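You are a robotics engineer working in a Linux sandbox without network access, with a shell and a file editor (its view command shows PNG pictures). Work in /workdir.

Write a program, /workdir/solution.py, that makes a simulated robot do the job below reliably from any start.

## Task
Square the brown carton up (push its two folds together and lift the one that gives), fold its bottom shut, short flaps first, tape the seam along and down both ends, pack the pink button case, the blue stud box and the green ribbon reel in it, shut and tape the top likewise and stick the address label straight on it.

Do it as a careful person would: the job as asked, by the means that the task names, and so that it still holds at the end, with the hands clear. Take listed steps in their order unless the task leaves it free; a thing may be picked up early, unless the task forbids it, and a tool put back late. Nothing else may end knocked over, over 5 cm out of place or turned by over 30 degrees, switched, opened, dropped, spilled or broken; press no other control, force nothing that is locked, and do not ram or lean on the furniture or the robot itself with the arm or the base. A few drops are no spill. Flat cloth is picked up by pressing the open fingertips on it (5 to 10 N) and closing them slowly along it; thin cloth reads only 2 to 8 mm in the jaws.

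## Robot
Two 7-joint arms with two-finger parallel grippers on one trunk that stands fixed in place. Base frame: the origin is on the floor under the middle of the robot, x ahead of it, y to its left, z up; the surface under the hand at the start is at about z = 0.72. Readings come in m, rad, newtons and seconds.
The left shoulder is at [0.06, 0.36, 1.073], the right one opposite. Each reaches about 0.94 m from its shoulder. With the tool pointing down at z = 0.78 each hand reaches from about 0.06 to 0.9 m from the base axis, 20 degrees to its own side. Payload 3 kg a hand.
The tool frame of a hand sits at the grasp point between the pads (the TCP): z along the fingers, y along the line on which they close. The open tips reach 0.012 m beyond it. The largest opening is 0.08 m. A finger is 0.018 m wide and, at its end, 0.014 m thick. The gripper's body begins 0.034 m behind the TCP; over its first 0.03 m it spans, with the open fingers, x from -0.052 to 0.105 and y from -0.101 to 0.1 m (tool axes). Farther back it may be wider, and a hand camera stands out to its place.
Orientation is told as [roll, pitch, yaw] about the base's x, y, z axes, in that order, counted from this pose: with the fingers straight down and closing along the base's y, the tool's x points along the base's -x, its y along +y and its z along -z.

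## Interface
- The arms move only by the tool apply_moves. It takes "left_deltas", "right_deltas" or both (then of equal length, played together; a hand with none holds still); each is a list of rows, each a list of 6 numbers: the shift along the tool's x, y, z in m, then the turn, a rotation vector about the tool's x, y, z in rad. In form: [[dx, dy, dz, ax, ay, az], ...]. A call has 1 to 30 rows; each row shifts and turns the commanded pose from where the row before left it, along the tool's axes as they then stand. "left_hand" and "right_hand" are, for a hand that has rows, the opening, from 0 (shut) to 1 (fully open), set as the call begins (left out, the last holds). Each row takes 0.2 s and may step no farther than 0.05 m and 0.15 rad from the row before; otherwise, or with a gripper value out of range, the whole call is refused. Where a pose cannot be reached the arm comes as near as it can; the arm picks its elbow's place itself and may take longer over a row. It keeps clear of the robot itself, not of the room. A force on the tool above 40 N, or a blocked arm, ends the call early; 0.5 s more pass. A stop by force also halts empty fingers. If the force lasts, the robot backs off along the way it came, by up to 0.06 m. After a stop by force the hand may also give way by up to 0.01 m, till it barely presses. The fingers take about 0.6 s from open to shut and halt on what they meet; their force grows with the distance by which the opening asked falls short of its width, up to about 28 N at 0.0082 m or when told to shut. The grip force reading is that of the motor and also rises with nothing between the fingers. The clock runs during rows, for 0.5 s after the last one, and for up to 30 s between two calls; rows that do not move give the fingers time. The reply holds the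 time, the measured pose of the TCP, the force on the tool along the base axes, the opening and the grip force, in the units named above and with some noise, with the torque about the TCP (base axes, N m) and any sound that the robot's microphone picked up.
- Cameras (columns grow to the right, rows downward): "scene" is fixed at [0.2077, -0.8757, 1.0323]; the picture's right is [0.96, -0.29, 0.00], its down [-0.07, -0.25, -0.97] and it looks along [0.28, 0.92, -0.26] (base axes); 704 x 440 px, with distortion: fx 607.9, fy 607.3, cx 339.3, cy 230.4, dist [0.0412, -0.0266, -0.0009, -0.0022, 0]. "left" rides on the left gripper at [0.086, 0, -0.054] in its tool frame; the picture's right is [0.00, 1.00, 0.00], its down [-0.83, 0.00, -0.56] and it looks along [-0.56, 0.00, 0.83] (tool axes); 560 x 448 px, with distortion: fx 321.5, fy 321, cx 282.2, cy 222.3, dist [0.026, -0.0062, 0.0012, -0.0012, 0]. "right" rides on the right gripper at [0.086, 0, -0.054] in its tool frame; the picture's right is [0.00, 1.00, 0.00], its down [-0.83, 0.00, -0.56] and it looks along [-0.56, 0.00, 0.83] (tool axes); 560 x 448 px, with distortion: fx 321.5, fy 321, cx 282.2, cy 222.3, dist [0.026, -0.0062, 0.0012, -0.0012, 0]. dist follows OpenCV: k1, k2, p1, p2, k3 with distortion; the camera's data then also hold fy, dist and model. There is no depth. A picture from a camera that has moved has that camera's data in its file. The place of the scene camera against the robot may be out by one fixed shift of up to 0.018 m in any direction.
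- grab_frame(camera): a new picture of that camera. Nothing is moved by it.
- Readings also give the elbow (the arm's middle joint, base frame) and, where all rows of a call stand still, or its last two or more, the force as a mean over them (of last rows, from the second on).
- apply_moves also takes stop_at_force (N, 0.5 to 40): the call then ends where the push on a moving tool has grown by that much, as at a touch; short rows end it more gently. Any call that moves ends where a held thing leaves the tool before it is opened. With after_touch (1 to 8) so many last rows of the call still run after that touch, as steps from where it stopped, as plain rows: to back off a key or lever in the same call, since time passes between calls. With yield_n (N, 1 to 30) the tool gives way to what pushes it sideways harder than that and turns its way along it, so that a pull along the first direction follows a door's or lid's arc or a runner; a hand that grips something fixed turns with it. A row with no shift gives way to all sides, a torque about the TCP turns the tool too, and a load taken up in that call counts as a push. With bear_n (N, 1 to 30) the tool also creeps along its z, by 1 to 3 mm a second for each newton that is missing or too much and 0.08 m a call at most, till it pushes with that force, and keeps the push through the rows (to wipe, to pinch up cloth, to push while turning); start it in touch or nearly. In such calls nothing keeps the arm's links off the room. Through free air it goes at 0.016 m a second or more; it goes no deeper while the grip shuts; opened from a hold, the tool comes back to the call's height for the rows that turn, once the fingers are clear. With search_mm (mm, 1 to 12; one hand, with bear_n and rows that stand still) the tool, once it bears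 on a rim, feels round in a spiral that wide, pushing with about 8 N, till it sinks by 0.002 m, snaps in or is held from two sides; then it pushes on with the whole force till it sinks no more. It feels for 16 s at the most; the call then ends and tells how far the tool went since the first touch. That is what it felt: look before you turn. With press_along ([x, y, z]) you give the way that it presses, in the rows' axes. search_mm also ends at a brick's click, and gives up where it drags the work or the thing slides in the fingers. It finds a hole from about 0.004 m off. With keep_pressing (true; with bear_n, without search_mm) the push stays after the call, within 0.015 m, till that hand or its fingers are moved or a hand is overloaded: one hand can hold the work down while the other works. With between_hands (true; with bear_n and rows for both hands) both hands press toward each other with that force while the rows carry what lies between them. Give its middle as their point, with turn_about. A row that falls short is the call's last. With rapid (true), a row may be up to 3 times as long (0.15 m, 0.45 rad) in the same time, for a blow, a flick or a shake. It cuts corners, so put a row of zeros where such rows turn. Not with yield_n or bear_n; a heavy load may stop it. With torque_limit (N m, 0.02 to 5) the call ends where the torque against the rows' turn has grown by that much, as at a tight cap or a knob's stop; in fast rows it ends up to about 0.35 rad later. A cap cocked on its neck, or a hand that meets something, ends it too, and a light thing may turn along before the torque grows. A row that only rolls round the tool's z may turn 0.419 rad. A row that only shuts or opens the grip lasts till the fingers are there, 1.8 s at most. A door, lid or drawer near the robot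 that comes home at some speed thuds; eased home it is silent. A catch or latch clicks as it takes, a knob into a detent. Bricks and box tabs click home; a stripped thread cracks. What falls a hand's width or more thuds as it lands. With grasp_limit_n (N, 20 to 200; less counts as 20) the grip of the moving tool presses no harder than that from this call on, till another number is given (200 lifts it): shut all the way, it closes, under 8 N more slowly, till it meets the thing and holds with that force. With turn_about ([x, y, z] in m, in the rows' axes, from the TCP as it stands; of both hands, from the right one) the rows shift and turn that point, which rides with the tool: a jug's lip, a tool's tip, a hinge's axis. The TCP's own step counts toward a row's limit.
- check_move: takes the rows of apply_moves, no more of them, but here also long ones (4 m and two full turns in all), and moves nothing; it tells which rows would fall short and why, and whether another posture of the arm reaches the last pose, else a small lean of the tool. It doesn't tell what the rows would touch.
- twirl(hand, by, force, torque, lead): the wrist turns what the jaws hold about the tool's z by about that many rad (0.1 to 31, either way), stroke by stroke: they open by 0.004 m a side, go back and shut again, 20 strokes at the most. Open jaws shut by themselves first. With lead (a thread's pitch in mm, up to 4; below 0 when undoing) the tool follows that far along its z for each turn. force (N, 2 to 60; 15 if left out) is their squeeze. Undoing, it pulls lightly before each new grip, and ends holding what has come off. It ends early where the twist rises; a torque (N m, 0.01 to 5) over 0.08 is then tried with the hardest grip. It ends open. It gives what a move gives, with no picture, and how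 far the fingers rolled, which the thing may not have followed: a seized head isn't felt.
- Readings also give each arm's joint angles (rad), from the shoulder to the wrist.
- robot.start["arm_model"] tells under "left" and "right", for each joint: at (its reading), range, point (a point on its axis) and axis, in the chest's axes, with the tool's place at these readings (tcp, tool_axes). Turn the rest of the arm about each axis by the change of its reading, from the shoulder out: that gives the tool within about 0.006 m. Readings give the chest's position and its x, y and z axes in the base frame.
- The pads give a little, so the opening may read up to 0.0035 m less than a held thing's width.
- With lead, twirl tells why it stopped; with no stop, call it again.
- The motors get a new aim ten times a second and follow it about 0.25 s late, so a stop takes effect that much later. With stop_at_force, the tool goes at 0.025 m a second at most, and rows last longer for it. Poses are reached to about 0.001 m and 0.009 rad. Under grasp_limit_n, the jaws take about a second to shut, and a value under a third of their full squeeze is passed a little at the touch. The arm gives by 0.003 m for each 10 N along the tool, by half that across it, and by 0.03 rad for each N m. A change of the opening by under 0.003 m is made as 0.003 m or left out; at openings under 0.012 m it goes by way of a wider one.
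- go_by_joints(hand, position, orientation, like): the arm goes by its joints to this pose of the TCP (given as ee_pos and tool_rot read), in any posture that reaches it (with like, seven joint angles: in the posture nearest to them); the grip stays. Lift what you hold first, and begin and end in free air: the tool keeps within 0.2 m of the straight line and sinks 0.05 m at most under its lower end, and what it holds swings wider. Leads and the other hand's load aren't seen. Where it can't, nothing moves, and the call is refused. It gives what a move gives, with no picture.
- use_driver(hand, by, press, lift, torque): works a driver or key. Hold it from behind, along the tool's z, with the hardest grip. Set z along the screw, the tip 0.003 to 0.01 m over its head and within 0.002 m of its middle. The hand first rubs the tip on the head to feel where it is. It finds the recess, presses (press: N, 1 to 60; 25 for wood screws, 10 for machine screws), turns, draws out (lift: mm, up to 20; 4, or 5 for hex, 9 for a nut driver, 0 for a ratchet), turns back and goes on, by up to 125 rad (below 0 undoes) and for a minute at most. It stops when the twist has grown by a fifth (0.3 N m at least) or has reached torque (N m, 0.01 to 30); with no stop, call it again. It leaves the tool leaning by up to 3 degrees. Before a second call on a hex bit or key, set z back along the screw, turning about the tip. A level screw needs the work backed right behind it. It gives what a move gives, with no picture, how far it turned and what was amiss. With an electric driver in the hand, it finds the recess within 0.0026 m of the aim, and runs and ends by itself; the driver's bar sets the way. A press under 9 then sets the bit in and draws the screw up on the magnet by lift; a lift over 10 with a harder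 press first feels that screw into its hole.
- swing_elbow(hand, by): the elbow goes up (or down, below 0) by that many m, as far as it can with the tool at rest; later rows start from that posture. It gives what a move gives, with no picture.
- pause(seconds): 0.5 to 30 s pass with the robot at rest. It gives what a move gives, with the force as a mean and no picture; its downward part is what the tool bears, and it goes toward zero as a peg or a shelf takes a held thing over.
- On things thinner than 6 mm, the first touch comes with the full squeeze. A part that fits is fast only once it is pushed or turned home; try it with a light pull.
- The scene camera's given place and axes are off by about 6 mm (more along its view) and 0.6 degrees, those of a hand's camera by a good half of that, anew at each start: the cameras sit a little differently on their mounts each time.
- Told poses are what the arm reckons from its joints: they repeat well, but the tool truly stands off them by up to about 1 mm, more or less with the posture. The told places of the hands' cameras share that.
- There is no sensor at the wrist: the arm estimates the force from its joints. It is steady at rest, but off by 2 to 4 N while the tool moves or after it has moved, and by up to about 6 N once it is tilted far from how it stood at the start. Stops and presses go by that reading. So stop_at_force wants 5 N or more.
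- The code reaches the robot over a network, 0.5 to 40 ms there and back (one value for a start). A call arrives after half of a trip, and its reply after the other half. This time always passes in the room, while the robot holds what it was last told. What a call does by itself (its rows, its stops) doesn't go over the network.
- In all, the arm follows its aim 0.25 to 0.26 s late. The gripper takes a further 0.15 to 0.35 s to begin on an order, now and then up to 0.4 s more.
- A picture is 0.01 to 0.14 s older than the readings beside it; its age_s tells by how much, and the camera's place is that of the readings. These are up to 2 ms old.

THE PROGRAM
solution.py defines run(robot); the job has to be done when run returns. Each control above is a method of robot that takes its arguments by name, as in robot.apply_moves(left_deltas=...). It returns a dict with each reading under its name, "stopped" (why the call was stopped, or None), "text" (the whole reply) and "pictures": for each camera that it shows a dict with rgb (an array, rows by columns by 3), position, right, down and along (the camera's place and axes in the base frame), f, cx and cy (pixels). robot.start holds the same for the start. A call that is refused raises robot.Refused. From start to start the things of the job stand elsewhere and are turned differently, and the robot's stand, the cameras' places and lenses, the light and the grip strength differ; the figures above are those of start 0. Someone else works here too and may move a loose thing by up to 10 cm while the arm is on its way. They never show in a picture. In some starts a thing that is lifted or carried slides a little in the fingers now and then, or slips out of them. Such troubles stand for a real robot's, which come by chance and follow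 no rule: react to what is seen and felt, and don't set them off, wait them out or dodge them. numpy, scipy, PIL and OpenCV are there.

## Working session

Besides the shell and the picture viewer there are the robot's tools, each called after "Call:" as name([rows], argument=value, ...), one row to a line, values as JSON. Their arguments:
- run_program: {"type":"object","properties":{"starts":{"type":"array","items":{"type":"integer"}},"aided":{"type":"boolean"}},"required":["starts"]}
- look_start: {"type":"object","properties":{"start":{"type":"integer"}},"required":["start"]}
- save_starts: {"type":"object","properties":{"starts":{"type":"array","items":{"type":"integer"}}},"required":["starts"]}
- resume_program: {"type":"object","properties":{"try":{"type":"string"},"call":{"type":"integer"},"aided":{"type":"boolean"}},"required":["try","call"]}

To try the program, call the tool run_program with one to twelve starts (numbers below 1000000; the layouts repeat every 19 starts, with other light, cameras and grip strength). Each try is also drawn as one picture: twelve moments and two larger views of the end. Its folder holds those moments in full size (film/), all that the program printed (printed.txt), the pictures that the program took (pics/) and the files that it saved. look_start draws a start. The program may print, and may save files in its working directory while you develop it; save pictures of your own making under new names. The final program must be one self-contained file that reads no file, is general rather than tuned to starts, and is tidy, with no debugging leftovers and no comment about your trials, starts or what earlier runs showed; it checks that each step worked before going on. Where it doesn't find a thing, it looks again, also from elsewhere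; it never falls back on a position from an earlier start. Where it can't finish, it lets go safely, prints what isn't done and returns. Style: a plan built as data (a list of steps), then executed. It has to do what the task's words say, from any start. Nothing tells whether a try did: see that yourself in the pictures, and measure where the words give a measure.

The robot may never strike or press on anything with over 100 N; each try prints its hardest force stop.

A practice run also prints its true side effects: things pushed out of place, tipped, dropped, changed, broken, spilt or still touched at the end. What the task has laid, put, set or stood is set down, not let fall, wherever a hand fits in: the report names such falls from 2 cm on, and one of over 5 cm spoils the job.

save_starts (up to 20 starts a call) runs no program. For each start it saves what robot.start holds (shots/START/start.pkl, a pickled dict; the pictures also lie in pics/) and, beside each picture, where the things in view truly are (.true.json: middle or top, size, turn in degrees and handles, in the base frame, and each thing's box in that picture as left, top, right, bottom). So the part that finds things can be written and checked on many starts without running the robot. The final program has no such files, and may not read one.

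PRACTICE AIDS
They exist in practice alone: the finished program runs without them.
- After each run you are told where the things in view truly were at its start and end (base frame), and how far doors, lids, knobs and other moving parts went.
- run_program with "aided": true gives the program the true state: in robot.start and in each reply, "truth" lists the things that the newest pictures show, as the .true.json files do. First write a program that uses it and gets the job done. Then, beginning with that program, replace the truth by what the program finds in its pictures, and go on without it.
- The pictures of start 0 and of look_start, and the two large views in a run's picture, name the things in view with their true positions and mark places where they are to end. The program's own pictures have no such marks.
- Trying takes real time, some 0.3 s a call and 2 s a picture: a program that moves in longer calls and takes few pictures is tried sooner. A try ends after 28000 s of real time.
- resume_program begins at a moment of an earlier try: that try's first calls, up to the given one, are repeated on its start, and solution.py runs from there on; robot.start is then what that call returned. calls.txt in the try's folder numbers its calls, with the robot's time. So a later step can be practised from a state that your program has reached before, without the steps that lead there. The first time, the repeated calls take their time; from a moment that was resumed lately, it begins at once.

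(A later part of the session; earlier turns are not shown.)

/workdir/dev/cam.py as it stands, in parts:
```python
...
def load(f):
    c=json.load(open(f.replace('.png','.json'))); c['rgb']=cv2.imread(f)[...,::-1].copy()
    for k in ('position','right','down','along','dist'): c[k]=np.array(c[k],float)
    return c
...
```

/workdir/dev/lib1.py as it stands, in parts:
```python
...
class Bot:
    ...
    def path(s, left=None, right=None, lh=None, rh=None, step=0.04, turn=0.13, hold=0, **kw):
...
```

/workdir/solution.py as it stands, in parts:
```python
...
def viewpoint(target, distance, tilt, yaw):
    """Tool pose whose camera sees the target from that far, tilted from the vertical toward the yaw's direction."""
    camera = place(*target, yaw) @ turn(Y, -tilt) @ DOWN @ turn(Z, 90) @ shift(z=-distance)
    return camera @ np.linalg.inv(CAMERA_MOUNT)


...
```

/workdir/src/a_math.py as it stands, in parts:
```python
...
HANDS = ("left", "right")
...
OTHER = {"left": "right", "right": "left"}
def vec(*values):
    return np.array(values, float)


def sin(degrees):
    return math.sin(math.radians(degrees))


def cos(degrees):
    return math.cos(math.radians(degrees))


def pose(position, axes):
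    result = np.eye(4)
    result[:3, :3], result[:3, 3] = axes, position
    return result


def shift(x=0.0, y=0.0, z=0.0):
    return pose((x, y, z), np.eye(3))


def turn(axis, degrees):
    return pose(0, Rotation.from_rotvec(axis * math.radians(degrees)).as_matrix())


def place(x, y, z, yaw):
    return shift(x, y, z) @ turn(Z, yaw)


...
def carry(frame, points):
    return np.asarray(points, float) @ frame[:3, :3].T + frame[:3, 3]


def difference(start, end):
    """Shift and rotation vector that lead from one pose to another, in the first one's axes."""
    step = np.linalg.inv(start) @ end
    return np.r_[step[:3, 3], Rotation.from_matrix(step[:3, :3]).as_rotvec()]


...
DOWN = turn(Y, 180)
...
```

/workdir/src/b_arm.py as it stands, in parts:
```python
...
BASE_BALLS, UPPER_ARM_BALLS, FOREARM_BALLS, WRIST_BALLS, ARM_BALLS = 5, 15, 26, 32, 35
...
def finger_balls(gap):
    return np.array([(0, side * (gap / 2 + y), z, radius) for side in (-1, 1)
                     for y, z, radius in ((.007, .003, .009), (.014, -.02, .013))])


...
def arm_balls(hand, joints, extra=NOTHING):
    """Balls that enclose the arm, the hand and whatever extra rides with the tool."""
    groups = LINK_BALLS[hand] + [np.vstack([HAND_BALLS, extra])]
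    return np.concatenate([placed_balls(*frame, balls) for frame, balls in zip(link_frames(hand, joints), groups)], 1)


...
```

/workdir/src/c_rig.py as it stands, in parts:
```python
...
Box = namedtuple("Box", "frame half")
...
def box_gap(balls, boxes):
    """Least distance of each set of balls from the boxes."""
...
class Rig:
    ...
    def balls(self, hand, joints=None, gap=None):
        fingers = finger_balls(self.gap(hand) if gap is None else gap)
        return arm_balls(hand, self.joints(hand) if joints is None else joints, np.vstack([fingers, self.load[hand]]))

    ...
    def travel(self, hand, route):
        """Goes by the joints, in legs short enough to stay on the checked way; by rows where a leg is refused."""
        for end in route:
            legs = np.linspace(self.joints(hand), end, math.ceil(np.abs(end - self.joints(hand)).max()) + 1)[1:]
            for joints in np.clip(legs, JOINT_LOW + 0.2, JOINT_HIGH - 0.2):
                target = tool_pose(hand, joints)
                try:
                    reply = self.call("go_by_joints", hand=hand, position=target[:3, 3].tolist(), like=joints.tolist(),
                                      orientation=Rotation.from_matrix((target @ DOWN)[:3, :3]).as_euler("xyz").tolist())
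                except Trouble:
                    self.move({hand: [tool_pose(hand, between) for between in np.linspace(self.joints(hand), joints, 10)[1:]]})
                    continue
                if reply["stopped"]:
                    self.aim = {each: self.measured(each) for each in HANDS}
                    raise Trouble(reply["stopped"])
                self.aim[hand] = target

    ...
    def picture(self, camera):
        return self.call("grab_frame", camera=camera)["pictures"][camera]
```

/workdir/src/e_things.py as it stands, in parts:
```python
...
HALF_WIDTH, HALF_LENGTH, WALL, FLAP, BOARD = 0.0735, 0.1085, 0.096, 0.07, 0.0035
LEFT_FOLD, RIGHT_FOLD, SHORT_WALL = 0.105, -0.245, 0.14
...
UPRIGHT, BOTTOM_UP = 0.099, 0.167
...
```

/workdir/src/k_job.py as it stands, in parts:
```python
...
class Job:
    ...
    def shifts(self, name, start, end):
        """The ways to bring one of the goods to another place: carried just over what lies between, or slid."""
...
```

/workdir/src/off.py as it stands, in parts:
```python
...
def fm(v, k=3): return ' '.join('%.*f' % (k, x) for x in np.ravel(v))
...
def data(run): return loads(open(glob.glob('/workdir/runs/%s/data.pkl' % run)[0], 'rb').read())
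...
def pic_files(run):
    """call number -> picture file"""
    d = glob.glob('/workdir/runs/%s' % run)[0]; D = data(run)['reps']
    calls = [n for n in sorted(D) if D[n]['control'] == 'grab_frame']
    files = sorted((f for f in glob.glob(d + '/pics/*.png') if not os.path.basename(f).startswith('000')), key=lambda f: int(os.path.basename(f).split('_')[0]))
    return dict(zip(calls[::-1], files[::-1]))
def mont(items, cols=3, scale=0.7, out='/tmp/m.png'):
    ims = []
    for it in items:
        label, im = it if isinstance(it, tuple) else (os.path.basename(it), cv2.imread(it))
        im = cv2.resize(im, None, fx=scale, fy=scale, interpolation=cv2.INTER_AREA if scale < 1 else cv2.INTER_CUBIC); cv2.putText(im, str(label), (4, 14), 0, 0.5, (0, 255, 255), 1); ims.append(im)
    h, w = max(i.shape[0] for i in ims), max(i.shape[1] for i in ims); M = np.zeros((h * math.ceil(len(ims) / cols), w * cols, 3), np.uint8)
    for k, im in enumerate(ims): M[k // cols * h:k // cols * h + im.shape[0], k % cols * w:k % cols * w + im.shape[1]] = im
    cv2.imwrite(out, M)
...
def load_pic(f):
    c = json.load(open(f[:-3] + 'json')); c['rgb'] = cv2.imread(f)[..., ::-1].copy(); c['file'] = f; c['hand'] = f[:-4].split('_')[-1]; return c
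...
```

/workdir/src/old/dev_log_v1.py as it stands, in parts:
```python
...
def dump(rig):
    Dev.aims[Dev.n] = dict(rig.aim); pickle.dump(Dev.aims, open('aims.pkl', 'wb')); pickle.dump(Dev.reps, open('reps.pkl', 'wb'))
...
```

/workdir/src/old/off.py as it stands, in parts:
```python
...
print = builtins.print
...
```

View /tmp/m.png

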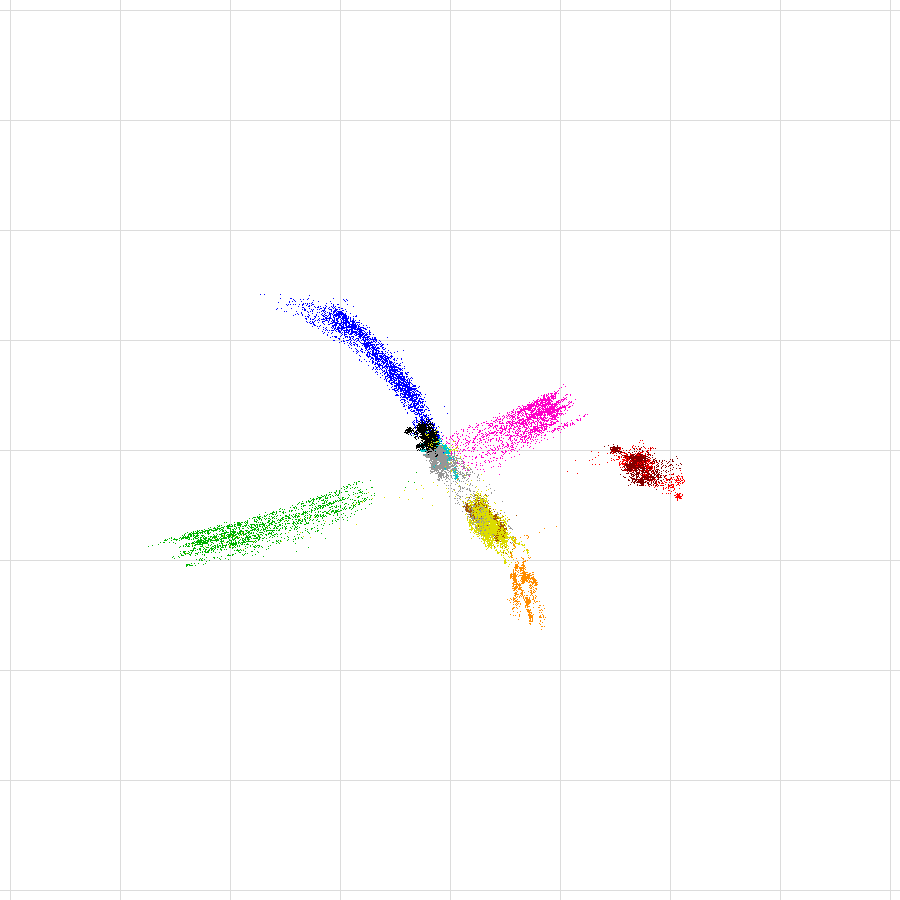

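```bash
cd /workdir; cat > src/d_see.py <<'E'


# ---------------------------------------------------------------- pictures, and shapes fitted to their edges

TABLE = 0.72
CAMERA_MOUNT = shift(0.0865, 0, -0.0535) @ turn(Y, -34.1) @ turn(Z, 90)
MOUNT_SPREAD = vec(0.002, 0.002, 0.005, 0.0035, 0.0035, 0.0035)
POSE_SPREAD = vec(0.0004, 0.0004, 0.0004, 0.0006, 0.0006, 0.0006)
TONE_AXES = np.float32([(1 / 3, 1 / 3, 1 / 3), (2, 0, -2), (1.5, -3, 1.5)])
ACROSS = np.arange(-0.016, 0.0161, 0.0004, dtype=np.float32)
Tint = namedtuple("Tint", "hue least")
Fit = namedtuple("Fit", "score support frame angles")


def viewpoint(target, distance, tilt, yaw):
    """Tool pose whose camera sees the target from that far, tilted from the vertical toward the yaw's direction."""
    camera = place(*target, yaw) @ turn(Y, -tilt) @ DOWN @ turn(Z, 90) @ shift(z=-distance)
    return camera @ np.linalg.inv(CAMERA_MOUNT)


def small_pose(values):
    return pose(values[:3], Rotation.from_rotvec(values[3:]).as_matrix())


def blurred(image, width):
    return cv2.GaussianBlur(image, (0, 0), width)


def sample(image, pixels):
    """An image's values at pixels given as complex numbers; zero outside it."""
    rows = np.atleast_2d(pixels)
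    values = cv2.remap(image, np.float32(rows.real), np.float32(rows.imag), cv2.INTER_LINEAR)
    return values.reshape(pixels.shape + image.shape[2:])


class View:
    """A hand camera's picture without distortion; the balls cover what of the robot may be in it."""

    def __init__(self, picture, hand, balls):
        self.hand = hand
        self.lens = vec((picture["f"], 0, picture["cx"]), (0, picture.get("fy", picture["f"]), picture["cy"]), (0, 0, 1))
        self.frame = pose(picture["position"], vec(picture["right"], picture["down"], picture["along"]).T)
        self.rgb = cv2.undistort(np.uint8(picture["rgb"]), self.lens, vec(*picture.get("dist", [0] * 5)))
        self.tones = np.log(blurred(np.float32(self.rgb), 0.8) + 8)
        self.clear = np.pad(np.ones(np.subtract(self.rgb.shape[:2], 16), np.float32), 8)
        for ball, pixel, depth in zip(balls, *self.project(balls[:, :3])):
            if depth > 1.5 * ball[3] and abs(pixel) < 2000:
                cv2.circle(self.clear, (int(pixel.real), int(pixel.imag)), int(picture["f"] * ball[3] / depth) + 4, 0, -1)
        self.fields = {}

    def project(self, points):
        """Pixels, as complex numbers, and depths."""
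        seen = np.float32(points - self.frame[:3, 3]) @ np.float32(self.frame[:3, :3] @ self.lens.T)
        depths = np.maximum(seen[..., 2], 0.001)
        return (seen[..., 0] + 1j * seen[..., 1]) / depths, depths

    def normals(self, points, directions):
        """Pixels of points on edges, and the ways across those edges."""
        pixels = self.project(points)[0]
        across = (self.project(points + 0.002 * directions)[0] - pixels) * 1j
        return pixels, across / (np.abs(across) + 1e-6)

    def tinted(self, tint):
        """How surely each pixel has a tint. Hues go by the red and blue that a colour has more than green."""
        red, green, blue = cv2.split(self.tones)
        along = (red - green) * cos(tint.hue) + (blue - green) * sin(tint.hue)
        aside = (blue - green) * cos(tint.hue) - (red - green) * sin(tint.hue)
        return np.clip(0.5 + (along - 2 * np.maximum(np.abs(aside) - 0.25 * along, 0) - tint.least) / tint.least, 0, 1)

    def field(self, tint, blur):
        """The edges of a tint, or all edges: vectors of twice their angle, of length 1 at a clear edge."""
        if (tint, blur) not in self.fields:
            if blur:
                self.fields[tint, blur] = blurred(self.field(tint, 0), blur) * max(1, blur / 2)
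            else:
                image = blurred(self.tinted(tint), 1)[..., None] if tint else self.tones @ TONE_AXES.T
                down, right = np.gradient(image, axis=(0, 1))
                energy = (right ** 2 + down ** 2).sum(2)
                level = cv2.dilate(energy, np.ones((5, 5))) + (0.003 if tint else 0.0001 + 3 * np.median(energy))
                field = np.dstack([(right ** 2 - down ** 2).sum(2), 2 * (right * down).sum(2)])
                self.fields[tint, 0] = field * (self.clear / level)[..., None]
        return self.fields[tint, blur]

    def response(self, tint, blur, pixels, normals):
        values, doubled = sample(self.field(tint, blur), pixels), normals ** 2
        return values[..., 0] * doubled.real + values[..., 1] * doubled.imag


def mount_errors(views):
    """How the hands' cameras truly sit: so that the rays to features that two views share meet."""
    sift, features, pairs = cv2.SIFT_create(1200, contrastThreshold=0.02), [], []
    for view in views:
        grey = cv2.createCLAHE(2, (4, 4)).apply(cv2.cvtColor(view.rgb, cv2.COLOR_RGB2GRAY))
        spots, marks = sift.detectAndCompute(grey, np.uint8(view.clear))
        features.append((vec(*((*spot.pt, 1) for spot in spots)) - (0.25, 0.25, 0), marks))
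    for i, j in itertools.combinations(range(len(views)), 2):
        matches = cv2.BFMatcher().knnMatch(features[i][1], features[j][1], 2)
        matches = np.array([(a.queryIdx, a.trainIdx) for a, b in matches if a.distance < 0.8 * b.distance], int).reshape(-1, 2)
        pairs.append([(k, features[k][0][column] @ np.linalg.inv(views[k].lens).T) for k, column in zip((i, j), matches.T)])
    spread = np.array([MOUNT_SPREAD] * 2 + [POSE_SPREAD] * len(views))

    def misses(values):
        """By how many pixels the rays miss each other; features that are not on the table don't count."""
        errors, result = values.reshape(-1, 6) * spread, []
        frames = [view.frame @ small_pose(errors[HANDS.index(view.hand)] + error) for view, error in zip(views, errors[2:])]
        for pair in pairs:
            first, second = (rays @ frames[k][:3, :3].T for k, rays in pair)
            base, normal = frames[pair[1][0]][:3, 3] - frames[pair[0][0]][:3, 3], np.cross(first, second)
            size = np.linalg.norm(normal, axis=1)
            depths = vec(*((np.cross(base, rays) * normal).sum(1) for rays in (first, second))) / size ** 2
            miss = views[0].lens[0, 0] * (normal @ base) / size / np.hypot(*depths)
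            result.append(np.where(np.abs(depths - 0.5).max(0) < 0.35, miss, 99))
        return np.concatenate(result)

    values = np.zeros(spread.size)
    for gate in (8, 3, 1.2, 0.8):
        used = np.abs(misses(values)) < gate
        values = least_squares(lambda each: np.r_[np.tanh(misses(each)[used] / gate) * 2, each], values, max_nfev=5).x
    return {hand: small_pose(error * MOUNT_SPREAD) for hand, error in zip(HANDS, values.reshape(-1, 6))}


def ray_hits(eye, points, boxes):
    """Whether the way from the eye to each point leads through one of the boxes."""
    hit = np.zeros(len(points), bool)
    for frame, half in boxes:
        start, slopes = (eye - frame[:3, 3]) @ frame[:3, :3], 1 / ((points - eye) @ frame[:3, :3] + 1e-12)
        middle, reach = -start * slopes, half * np.abs(slopes)
        hit |= np.maximum((middle - reach).max(1), 0) < np.minimum((middle + reach).min(1), 1)
    return hit


class Wireframe:
    """Points along the edges of a shape: a function that gives boxes for the angles of its hinges."""

    def __init__(self, shape, angles, tint):
        self.shape, self.tint = shape, tint
        halves = np.array([box.half for box in shape(angles)])
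        self.spacing = np.clip(halves.sum() / 100, 0.003, 0.011)
        rows = []
        for (owner, half), axis, signs in itertools.product(enumerate(halves), range(3), itertools.product((-1, 1), repeat=2)):
            along, first, second = np.roll(np.eye(3), -axis, 0) * vec(1, *signs)[:, None]
            count = int(2 * half[axis] / self.spacing)
            rows += [(owner, (first + second + along * (2 * k + 1 - count) / count) * half, along, first, second) for k in range(count)]
        self.owners, *self.local = map(np.array, zip(*rows))

    def placed(self, frame, angles):
        """The boxes, and the points with the directions of their edges and of the two faces that meet there."""
        boxes = [Box(frame @ box.frame, box.half) for box in self.shape(angles)]
        frames = np.array([box.frame for box in boxes])[self.owners]
        points, *directions = (np.einsum("nij,nj->ni", frames[:, :3, :3], local) for local in self.local)
        return boxes, points + frames[:, :3, 3], *directions

    def visible(self, frame, angles, views):
        """Points and directions, and for each view which of the points lie on an outer edge that faces it."""
        boxes, points, along, first, second = self.placed(frame, angles)
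        beside = np.pad([points + 0.001 * a - 0.0005 * b for a, b in ((first, second), (second, first))], ((0, 0), (0, 0), (0, 1)))
        outer = box_gap(beside.swapaxes(0, 1), boxes) > 0
        return points, along, [outer & ~ray_hits(view.frame[:3, 3], points + 0.0002 * (first + second), boxes) for view in views]

    def scores(self, views, frame, angles, blur, shifts=np.zeros((1, 3)), every=1):
        """The summed edge response for each shift of the shape, and the number of points in sight."""
        points, along, seen = self.visible(frame, angles, views)
        total = count = 0
        for view, chosen in zip(views, seen):
            chosen = np.flatnonzero(chosen)[::every]
            if len(chosen):
                pixels, normals = view.normals(points[chosen] + shifts[:, None], along[chosen])
                total = total + view.response(self.tint, blur, pixels, normals).sum(1)
                count = count + sample(view.clear, pixels).sum(1)
        return total + np.zeros(len(shifts)), count

    def search(self, views, frame, angles, shifts, yaws, step, keep):
        """The best few places, well apart, among a frame's shifts and turns."""
        blur = round(0.5 * step * views[0].lens[0, 0] / np.linalg.norm(views[0].frame[:3, 3] - frame[:3, 3]))
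        table = np.array([self.scores(views, frame @ turn(Z, yaw), angles, blur, shifts, math.ceil(1.5 * step / self.spacing))[0]
                          for yaw in yaws])
        for _ in range(keep):
            row, column = np.unravel_index(table.argmax(), table.shape)
            yield shift(*shifts[column]) @ frame @ turn(Z, yaws[row])
            table[max(row - 1, 0):row + 2, np.linalg.norm(shifts - shifts[column], axis=1) < 1.5 * step] = -np.inf

    def refine(self, views, frame, angles, widths):
        """Draws the shape onto the edges near it, looking ever less far across them."""
        for widest, narrowest in zip(widths, widths[1:]):
            points, along, seen = self.visible(frame, angles, views)
            nudges = np.eye(3 + len(angles)) * np.r_[0.001, 0.001, 0.5, np.ones(len(angles))]
            nudged = np.array([self.placed(frame @ place(*nudge[:2], 0, nudge[2]), angles + nudge[3:])[1] for nudge in nudges])
            slopes, profiles = [], []
            for view, chosen in zip(views, seen):
                if chosen.any():
                    pixels, normals = view.normals(points[chosen], along[chosen])
                    strides = normals * view.lens[0, 0] / view.project(points[chosen])[1]
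                    slopes.append(((view.project(nudged[:, chosen])[0] - pixels) / (strides + 1e-9)).real.T)
                    profiles.append(view.response(self.tint, 0, pixels[:, None] + strides[:, None] * ACROSS, normals[:, None]))
            if not slopes:
                break
            slopes, profiles, change = np.vstack(slopes), np.maximum(np.vstack(profiles), 0) ** 2, np.zeros(len(nudges))
            for width in np.geomspace(widest, narrowest, 10):
                window = profiles * np.exp(-0.5 * ((ACROSS - np.float32(slopes @ change)[:, None]) / np.float32(width)) ** 2)
                stiffness = slopes.T @ (slopes * window.sum(1)[:, None]) + 1e-6 * np.eye(len(change))
                change = np.linalg.solve(stiffness, slopes.T @ (window @ ACROSS))
            change = change @ nudges
            frame, angles = frame @ place(*change[:2], 0, change[2]), angles + change[3:]
        total, count = self.scores(views, frame, angles, 1)
        return Fit((total[0] - 0.1 * np.sum(count)) * self.spacing, total[0] / (np.sum(count) + 1), frame, angles)

    def swing(self, views, fit, index, values):
        """The fit with one hinge at the best of the values."""
        trials = [np.where(np.arange(len(fit.angles)) == index, value, fit.angles) for value in values]
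        rated = [self.scores(views, fit.frame, angles, 2) for angles in trials]
        return fit._replace(angles=trials[np.argmax([total[0] - 0.1 * np.sum(count) for total, count in rated])])
E
cat > src/e_shapes.py <<'E'
E
rm src/e_shapes.py
cat >> src/e_things.py <<'E'


def panels(shear, bottom=(0, 0, 0, 0), top=(0, 0, 0, 0)):
    """The carton's walls and flaps as it lies on a long wall, with its top toward x and its short walls risen by the shear.

    The flaps' angles go round the tube: under, left, upper, right.
    """
    boxes, corner = [], shift(0, -LEFT_FOLD, BOARD)
    for index, bend in enumerate((180 - shear, shear) * 2):
        width, half_height, slot = (SHORT_WALL, WALL / 2 - 0.004, 0.006) if index % 2 else (2 * LEFT_FOLD, WALL / 2, 0)
        middle = corner @ shift(0, width / 2, -BOARD / 2)
        boxes.append(Box(middle, vec(half_height, width / 2, BOARD / 2)))
        for spin, angles in ((180, bottom), (0, top)):
            flap = middle @ turn(Z, spin) @ shift(half_height) @ turn(Y, -angles[index]) @ shift(FLAP / 2)
            boxes.append(Box(flap, vec(FLAP / 2, width / 2 - slot, BOARD / 2)))
        corner = corner @ shift(y=width) @ turn(X, 180 - bend)
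    return boxes


def moved(frame, boxes):
    return [Box(frame @ box.frame, box.half) for box in boxes]


def standing_panels(rim, angles):
    """The angles are the upper long flaps' and short flaps', and the shear."""
    (far, near, left, right, shear), up = angles, 1 if rim == UPRIGHT else -1
    upper, lower = (far, left, near, right) if up == 1 else (near, left, far, right), (90 if up == 1 else 0,) * 4
    middle = shift(z=rim - WALL / 2) @ turn(Y, -90 * up) @ shift(0, SHORT_WALL / 2 * cos(shear), -HALF_WIDTH)
    return moved(middle, panels(shear, *(lower, upper)[::up]))


def drum(frame, radius, half_height):
    return [Box(frame @ turn(Z, angle), vec(radius * cos(11.25), radius * sin(11.25), half_height)) for angle in np.arange(0, 180, 22.5)]
E
sed -i 's/^HALF_WIDTH, HALF_LENGTH, WALL, FLAP, BOARD = .*/HALF_WIDTH, HALF_LENGTH, WALL, FLAP, BOARD = 0.0735, 0.1085, 0.096, 0.07, 0.0035/' src/e_things.py
cat >> src/off.py <<'E'
def finger_cover(gap): return np.array([(0, s * (gap / 2 + y), z, r) for s in (-1, 1) for y, z, r in ((.007, .005, .012), (.009, -.006, .014), (.015, -.018, .015), (.02, -.03, .017))])
def view_of(p, rep=None, errors=None):
    h = p['hand']; cam = pose(p['position'], vec(p['right'], p['down'], p['along']).T); tool = cam @ np.linalg.inv(CAMERA_MOUNT)
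    f = finger_cover(rep[h + '_finger_gap'] if rep else 0.08); balls = np.c_[carry(tool, f[:, :3]), f[:, 3]]
    if rep: o = OTHER[h]; balls = np.vstack([balls, arm_balls(o, vec(*rep[o + '_joint angles']), finger_balls(rep[o + '_finger_gap']))[0, FOREARM_BALLS:]])
    v = View(p, h, balls)
    if errors: v.frame = v.frame @ errors[h]
    return v
class Run:
    def __init__(s, name):
        s.name = name; s.D = data(name); s.P = pic_files(name); f = '/tmp/off/cal_%s.pkl' % name
        if not os.path.exists(f): pickle.dump(mount_errors([view_of(load_pic(s.P[n]), s.D['reps'][n]) for n in sorted(s.P)[:6]]), open(f, 'wb'))
        s.errors = pickle.load(open(f, 'rb'))
    def views(s, calls): return [view_of(load_pic(s.P[n]), s.D['reps'][n], s.errors) for n in calls]
def overlay(view, wire, frame, angles, k=2, crop=None, gain=1.4):
    im = cv2.resize(np.uint8(np.clip(view.rgb[..., ::-1] * (gain * 0.6 + 0.4 * view.clear[..., None] * gain), 0, 255)), None, fx=k, fy=k, interpolation=cv2.INTER_CUBIC)
    p, a, seen = wire.visible(frame, angles, [view]); px = view.project(p[seen[0]])[0]
    for q in px:
        if abs(q) < 3000: cv2.circle(im, (int(((q.real + .5) * k - .5) * 8), int(((q.imag + .5) * k - .5) * 8)), 8, (255, 255, 0), -1, cv2.LINE_AA, 3)
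    if crop:
        c = ((px.real.max() + px.real.min()) / 2 * k, (px.imag.max() + px.imag.min()) / 2 * k); im = cv2.getRectSubPix(im, (crop, crop), (float(round(c[0])) + .5, float(round(c[1])) + .5))
    return im
E
cat > /tmp/v.py <<'E'
exec(open('/workdir/src/off.py').read())
t=time.time(); R=Run('087_start1'); print(time.time()-t, [fm(difference(np.eye(4),e)*1000,1) for e in R.errors.values()])
out=[]
for kind,name,calls,guess,s in R.D['looks']:
    if calls[0] in (58,86,112) :
        V=R.views(calls)
        if name=='carton': ang=np.r_[s.long,s.short,90]; W=Wireframe(lambda a:standing_panels(s.rim,a),ang,None); F=s.frame
        else: ang=vec(2.3 if name[0]=='f' else 88); W=Wireframe(lambda a:panels(a[0]),ang,None); F=s
        t=time.time(); fit=W.refine(V,F,ang,(0.003,0.001,0.0007)); print(name,len(W.owners),time.time()-t,fit.score,fit.support,fm(difference(F,fit.frame)*1000,1),ang,fit.angles)
        out+=[(calls,overlay(v,W,F,ang,2,640)) for v in V]
mont(out[::2]+out[1::2],3,0.85)
E
OMP_NUM_THREADS=1 python3 /tmp/v.py
```

```text
1.6863105297088623 ['0.1 -0.7 -5.0 1.2 1.5 -2.6', '2.8 1.2 -5.5 -5.0 -0.4 2.0']
flat carton 1048 0.05985832214355469 0.14812188339233398 0.13885356104651161 -0.8 -0.1 0.0 0.0 0.0 -13.1 [2.3] [0.0766]
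squared carton 1048 0.054902076721191406 0.9004981498718261 0.3157347424992785 -0.1 0.3 0.0 0.0 0.0 -8.3 [88.] [91.7976]
carton 1048 0.0601963996887207 0.9727618942260742 0.2413326416015625 1.2 3.2 0.0 0.0 0.0 8.2 [ 0.   0.1  1.5  1.5 90. ] [-1.115   0.2537 -1.2488  0.6065 91.3278]
```

View /tmp/m.png

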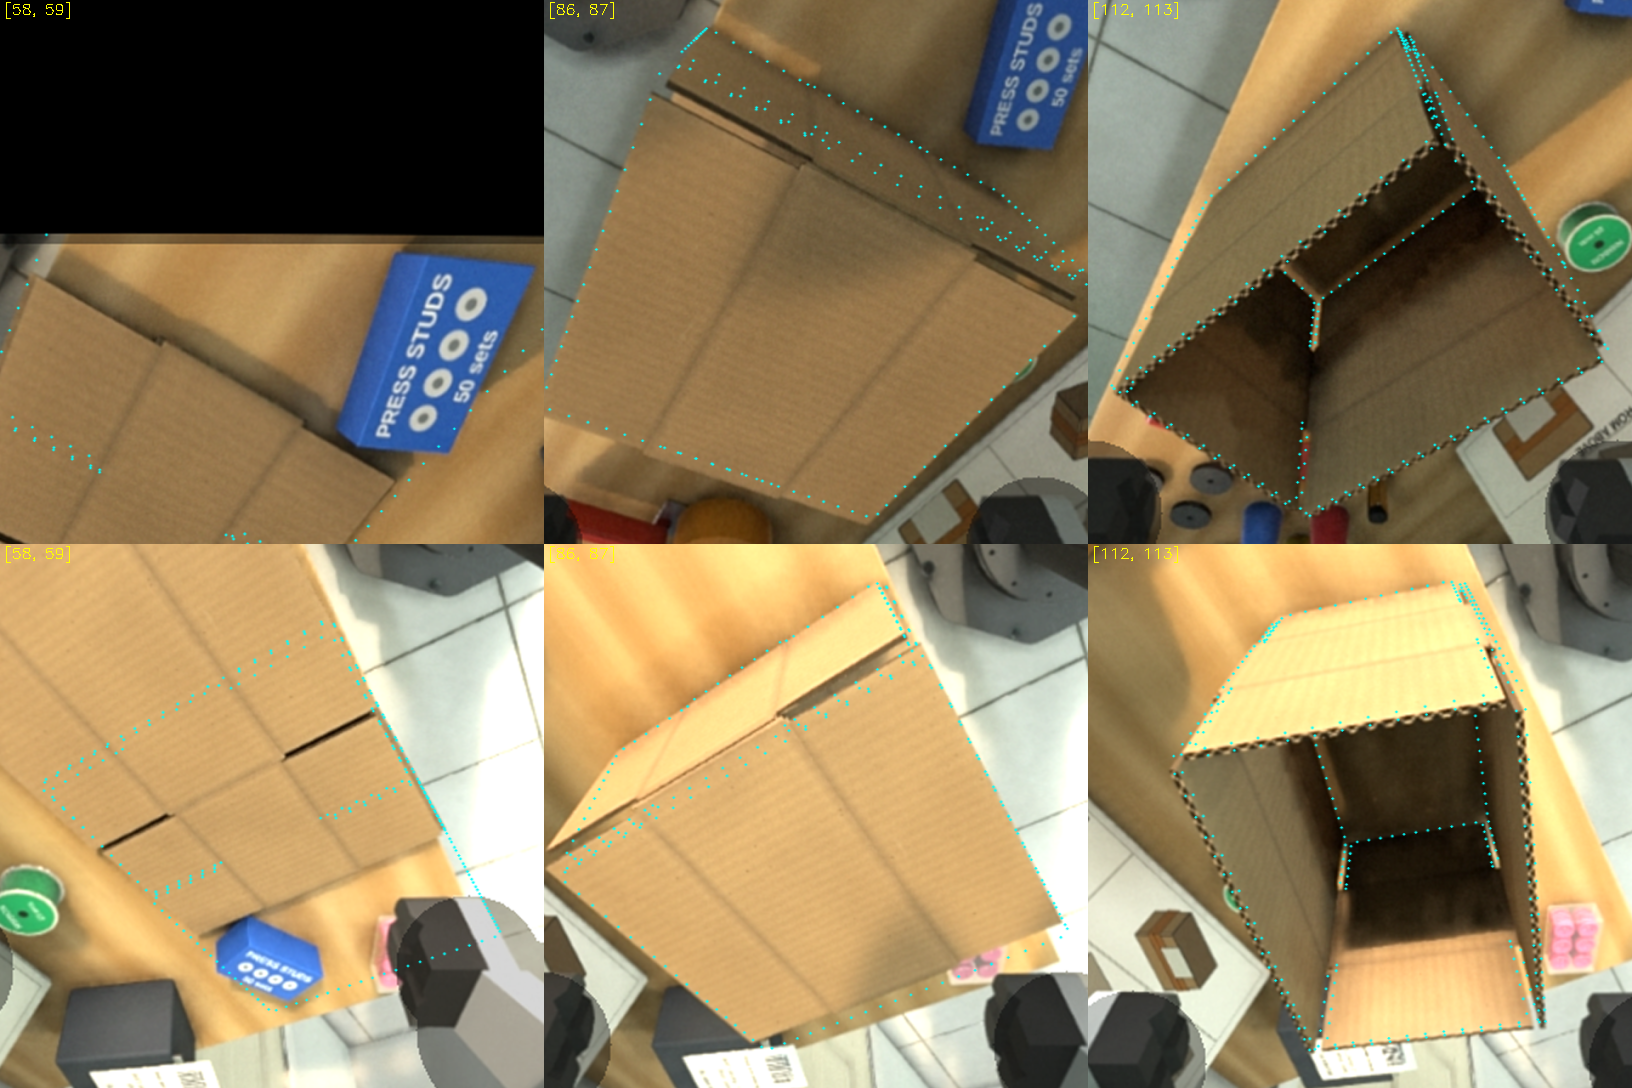

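```bash
cd /workdir; sed -i 's/turn(X, 180 - bend)/turn(X, bend)/' src/e_things.py; cat > /tmp/v.py <<'E'
exec(open('/workdir/src/off.py').read())
R=Run('087_start1')
out=[]
for kind,name,calls,guess,s in R.D['looks']:
    if calls[0] in (58,86,127) :
        V=R.views(calls)
        if name=='carton': ang=np.r_[s.long,s.short,88.8]; W=Wireframe(lambda a:standing_panels(s.rim,a),ang,None); F=s.frame
        else: ang=vec(2.3 if name[0]=='f' else 87.3); W=Wireframe(lambda a:panels(a[0]),ang,None); F=s
        t=time.time(); fit=W.refine(V,F,ang,(0.003,0.001,0.0007)); print(name,len(W.owners),time.time()-t,fit.score,fit.support,fm(difference(F,fit.frame)*1000,1),ang,fit.angles)
        out+=[(calls,overlay(v,W,fit.frame,fit.angles,2,640,1.2)) for v in V]
mont(out[::2]+out[1::2],3,0.85)
E
OMP_NUM_THREADS=1 python3 /tmp/v.py
```

```text
flat carton 1048 0.07285594940185547 0.9003806991577148 0.27967646672175484 -0.5 -1.5 0.0 0.0 0.0 -8.6 [2.3] [4.183]
squared carton 1048 0.059857845306396484 0.9041751670837401 0.31661673271561674 -0.0 0.4 0.0 0.0 0.0 -9.4 [87.3] [87.8672]
carton 1048 0.08271241188049316 1.088225975036621 0.25370083774786156 0.4 0.1 0.0 0.0 0.0 8.5 [ 0.   0.1 97.5 97.6 88.8] [-1.3395  0.4653 99.9358 95.3834 88.3478]
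```

View /tmp/m.png

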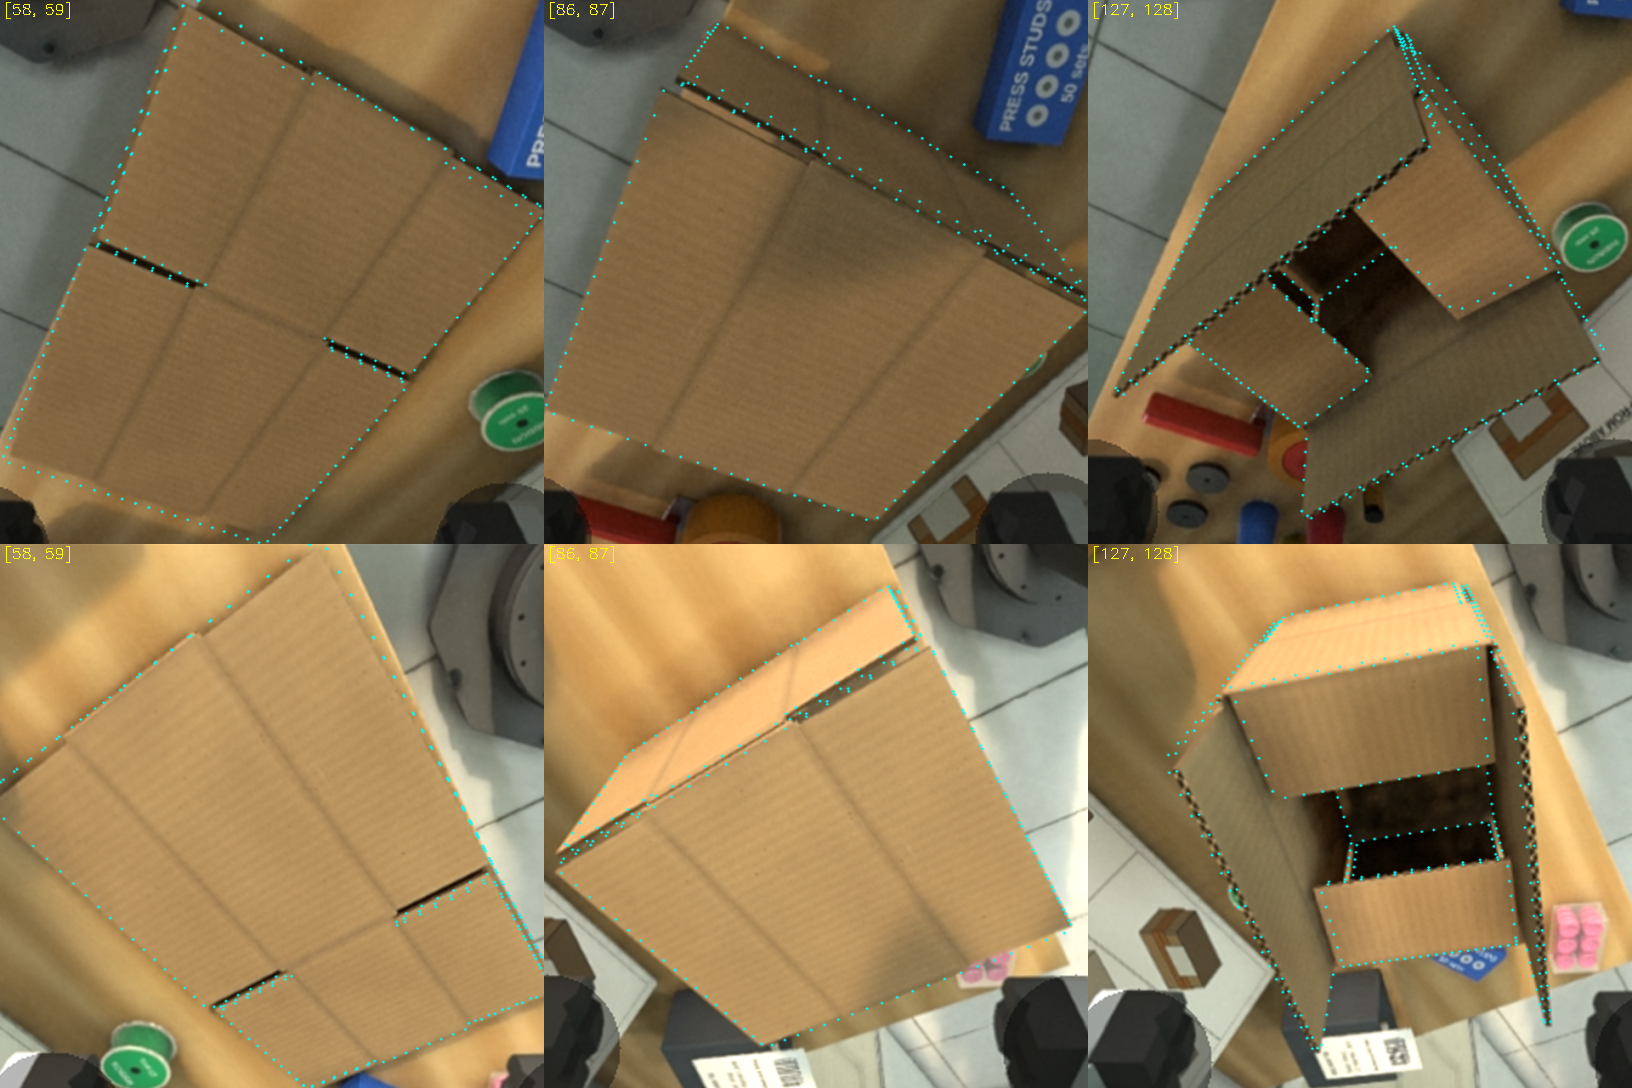

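```bash
cd /workdir; cat > /tmp/v.py <<'E'
exec(open('/workdir/src/off.py').read())
import collections
for d in sorted(glob.glob('/workdir/runs/08[2-9]*')):
    n=os.path.basename(d)
    try: D=data(n)
    except Exception as e: continue
    if 1 not in D['reps']: continue
    c=collections.Counter(l[1].split()[0] for l in D['looks'] if l[0]=='find'); print(n,dict(c),end=' | ')
E
python3 /tmp/v.py
cat > /tmp/dim.py <<'E'
exec(open('/workdir/src/off.py').read())
Q=dict(fl=0.071,fs=0.071,sl=0.001,ss=0.004,hl=0.048,hs=0.044,we=0.0,ho=0.0,ws=0.0)
def panels(shear, bottom=(0, 0, 0, 0), top=(0, 0, 0, 0)):
    boxes, corner = [], shift(0, -LEFT_FOLD, BOARD)
    for index, bend in enumerate((180 - shear, shear) * 2):
        width, hh, slot, fl, we = (SHORT_WALL, Q['hs'], Q['ss'], Q['fs'], Q['ws']) if index % 2 else (2 * LEFT_FOLD, Q['hl'], Q['sl'], Q['fl'], Q['we'])
        middle = corner @ shift(0, width / 2, -BOARD / 2)
        boxes.append(Box(middle, vec(hh, width / 2+we, BOARD / 2)))
        for spin, angles in ((180, bottom), (0, top)):
            flap = middle @ turn(Z, spin) @ shift(hh,0,Q['ho']) @ turn(Y, -angles[index]) @ shift(fl / 2,0,-Q['ho'])
            boxes.append(Box(flap, vec(fl / 2, width / 2 - slot, BOARD / 2)))
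        corner = corner @ shift(y=width) @ turn(X, bend)
    return boxes
L=[]
for rn in sys.argv[1:]:
    R=Run(rn)
    for kind,name,calls,guess,s in R.D['looks']:
        if kind=='find' and s is not None and name in ('carton','flat carton','squared carton'):
            V=R.views(calls)
            for v in V: v.field(None,1); v.tones=v.rgb=None
            if name=='carton': L.append([V,(lambda a,r=s.rim:standing_panels(r,a)),s.frame,np.r_[s.long,s.short,89.]])
            else: L.append([V,(lambda a:panels(2.3)) if name[0]=='f' else (lambda a:panels(a[0])),s,vec() if name[0]=='f' else vec(88.)])
def total(keep=0):
    t=0
    for l in L:
        W=Wireframe(l[1],l[3],None); f=W.refine(l[0],l[2],l[3],(0.002,0.0007) if keep else (0.001,0.0007)); t+=f.support
        if keep: l[2],l[3]=f.frame,f.angles
    return t/len(L)
for it in range(2):
    total(1)
    for k in Q:
        q=Q[k]; vs=q+vec(-2,-1,0,1,2)*0.001/(1+it); r=[]
        for v in vs: Q[k]=v; r.append(total())
        Q[k]=vs[np.argmax(r)]; print(k,'%.4f'%Q[k],fm(r),flush=True)
E
export OMP_NUM_THREADS=1; python3 /tmp/dim.py 087_start1 > /tmp/o1 & python3 /tmp/dim.py 087_start16 > /tmp/o2; wait; paste /tmp/o1 /tmp/o2
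```

```text
082_start1 {} | 082_start11 {} | 082_start16 {'blue': 1, 'flat': 2, 'squared': 3} | 082_start8 {'pink': 2, 'blue': 1, 'green': 1, 'flat': 2, 'squared': 3} | 083_start1 {} | 083_start12 {'flat': 2, 'squared': 3} | 083_start16 {'flat': 2} | 083_start4 {'flat': 2, 'squared': 3} | 084_start1 {'flat': 2, 'squared': 3} | 084_start12 {'flat': 2, 'squared': 3} | 084_start16 {'flat': 2, 'squared': 3} | 084_start4 {'flat': 2, 'squared': 3} | 084_start7 {} | 084_start9 {'flat': 2} | 085_start1 {'flat': 2, 'squared': 1, 'carton': 11, 'tape': 1, 'lying': 1} | 085_start16 {'flat': 2, 'squared': 1, 'carton': 10, 'tape': 1, 'lying': 1} | 085_start4 {} | 085_start9 {'flat': 2, 'squared': 1, 'carton': 11, 'tape': 1, 'lying': 1} | 087_start1 {'flat': 2, 'squared': 1, 'carton': 15, 'tape': 2, 'lying': 1, 'label': 1} | 087_start12 {'flat': 2, 'squared': 1} | 087_start14 {'blue': 1, 'flat': 2, 'squared': 1} | 087_start16 {'flat': 2, 'squared': 1, 'carton': 15, 'tape': 2, 'lying': 1, 'label': 1} | 087_start18 {'flat': 2, 'squared': 1, 'carton': 3, 'tape': 1} | 087_start4 {'flat': 2, 'squared': 1, 'carton': 3, 'tape': 1} | fl 0.0720 0.271 0.283 0.289 0.295 0.283	fl 0.0720 0.224 0.236 0.246 0.257 0.251
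fs 0.0720 0.288 0.291 0.295 0.298 0.297	fs 0.0720 0.247 0.252 0.257 0.260 0.258
sl 0.0030 0.292 0.291 0.298 0.304 0.313	sl 0.0030 0.255 0.256 0.260 0.263 0.272
ss 0.0030 0.315 0.317 0.313 0.305 0.295	ss 0.0030 0.273 0.275 0.272 0.267 0.259
hl 0.0470 0.317 0.323 0.317 0.308 0.290	hl 0.0480 0.255 0.267 0.275 0.270 0.260
hs 0.0440 0.313 0.320 0.323 0.323 0.321	hs 0.0440 0.261 0.268 0.275 0.274 0.274
we 0.0000 0.313 0.316 0.323 0.323 0.319	we 0.0000 0.268 0.270 0.275 0.273 0.270
ho 0.0000 0.284 0.302 0.323 0.316 0.296	ho 0.0000 0.247 0.257 0.275 0.271 0.254
ws 0.0010 0.312 0.314 0.323 0.323 0.319	ws 0.0000 0.268 0.269 0.275 0.274 0.273
fl 0.0720 0.310 0.318 0.324 0.320 0.314	fl 0.0720 0.259 0.270 0.275 0.274 0.270
fs 0.0720 0.322 0.323 0.324 0.324 0.323	fs 0.0720 0.272 0.274 0.275 0.275 0.273
sl 0.0035 0.317 0.322 0.324 0.325 0.322	sl 0.0035 0.267 0.272 0.275 0.278 0.276
ss 0.0030 0.322 0.324 0.325 0.323 0.320	ss 0.0030 0.277 0.278 0.278 0.278 0.276
hl 0.0470 0.324 0.324 0.325 0.324 0.320	hl 0.0480 0.272 0.276 0.278 0.275 0.273
hs 0.0440 0.323 0.325 0.325 0.325 0.325	hs 0.0445 0.271 0.277 0.278 0.279 0.279
we -0.0005 0.323 0.325 0.325 0.324 0.323	we 0.0000 0.275 0.276 0.279 0.278 0.277
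ho 0.0000 0.304 0.315 0.325 0.323 0.319	ho 0.0000 0.260 0.272 0.279 0.278 0.275
ws 0.0010 0.320 0.323 0.325 0.323 0.322	ws 0.0000 0.273 0.276 0.279 0.278 0.278
```

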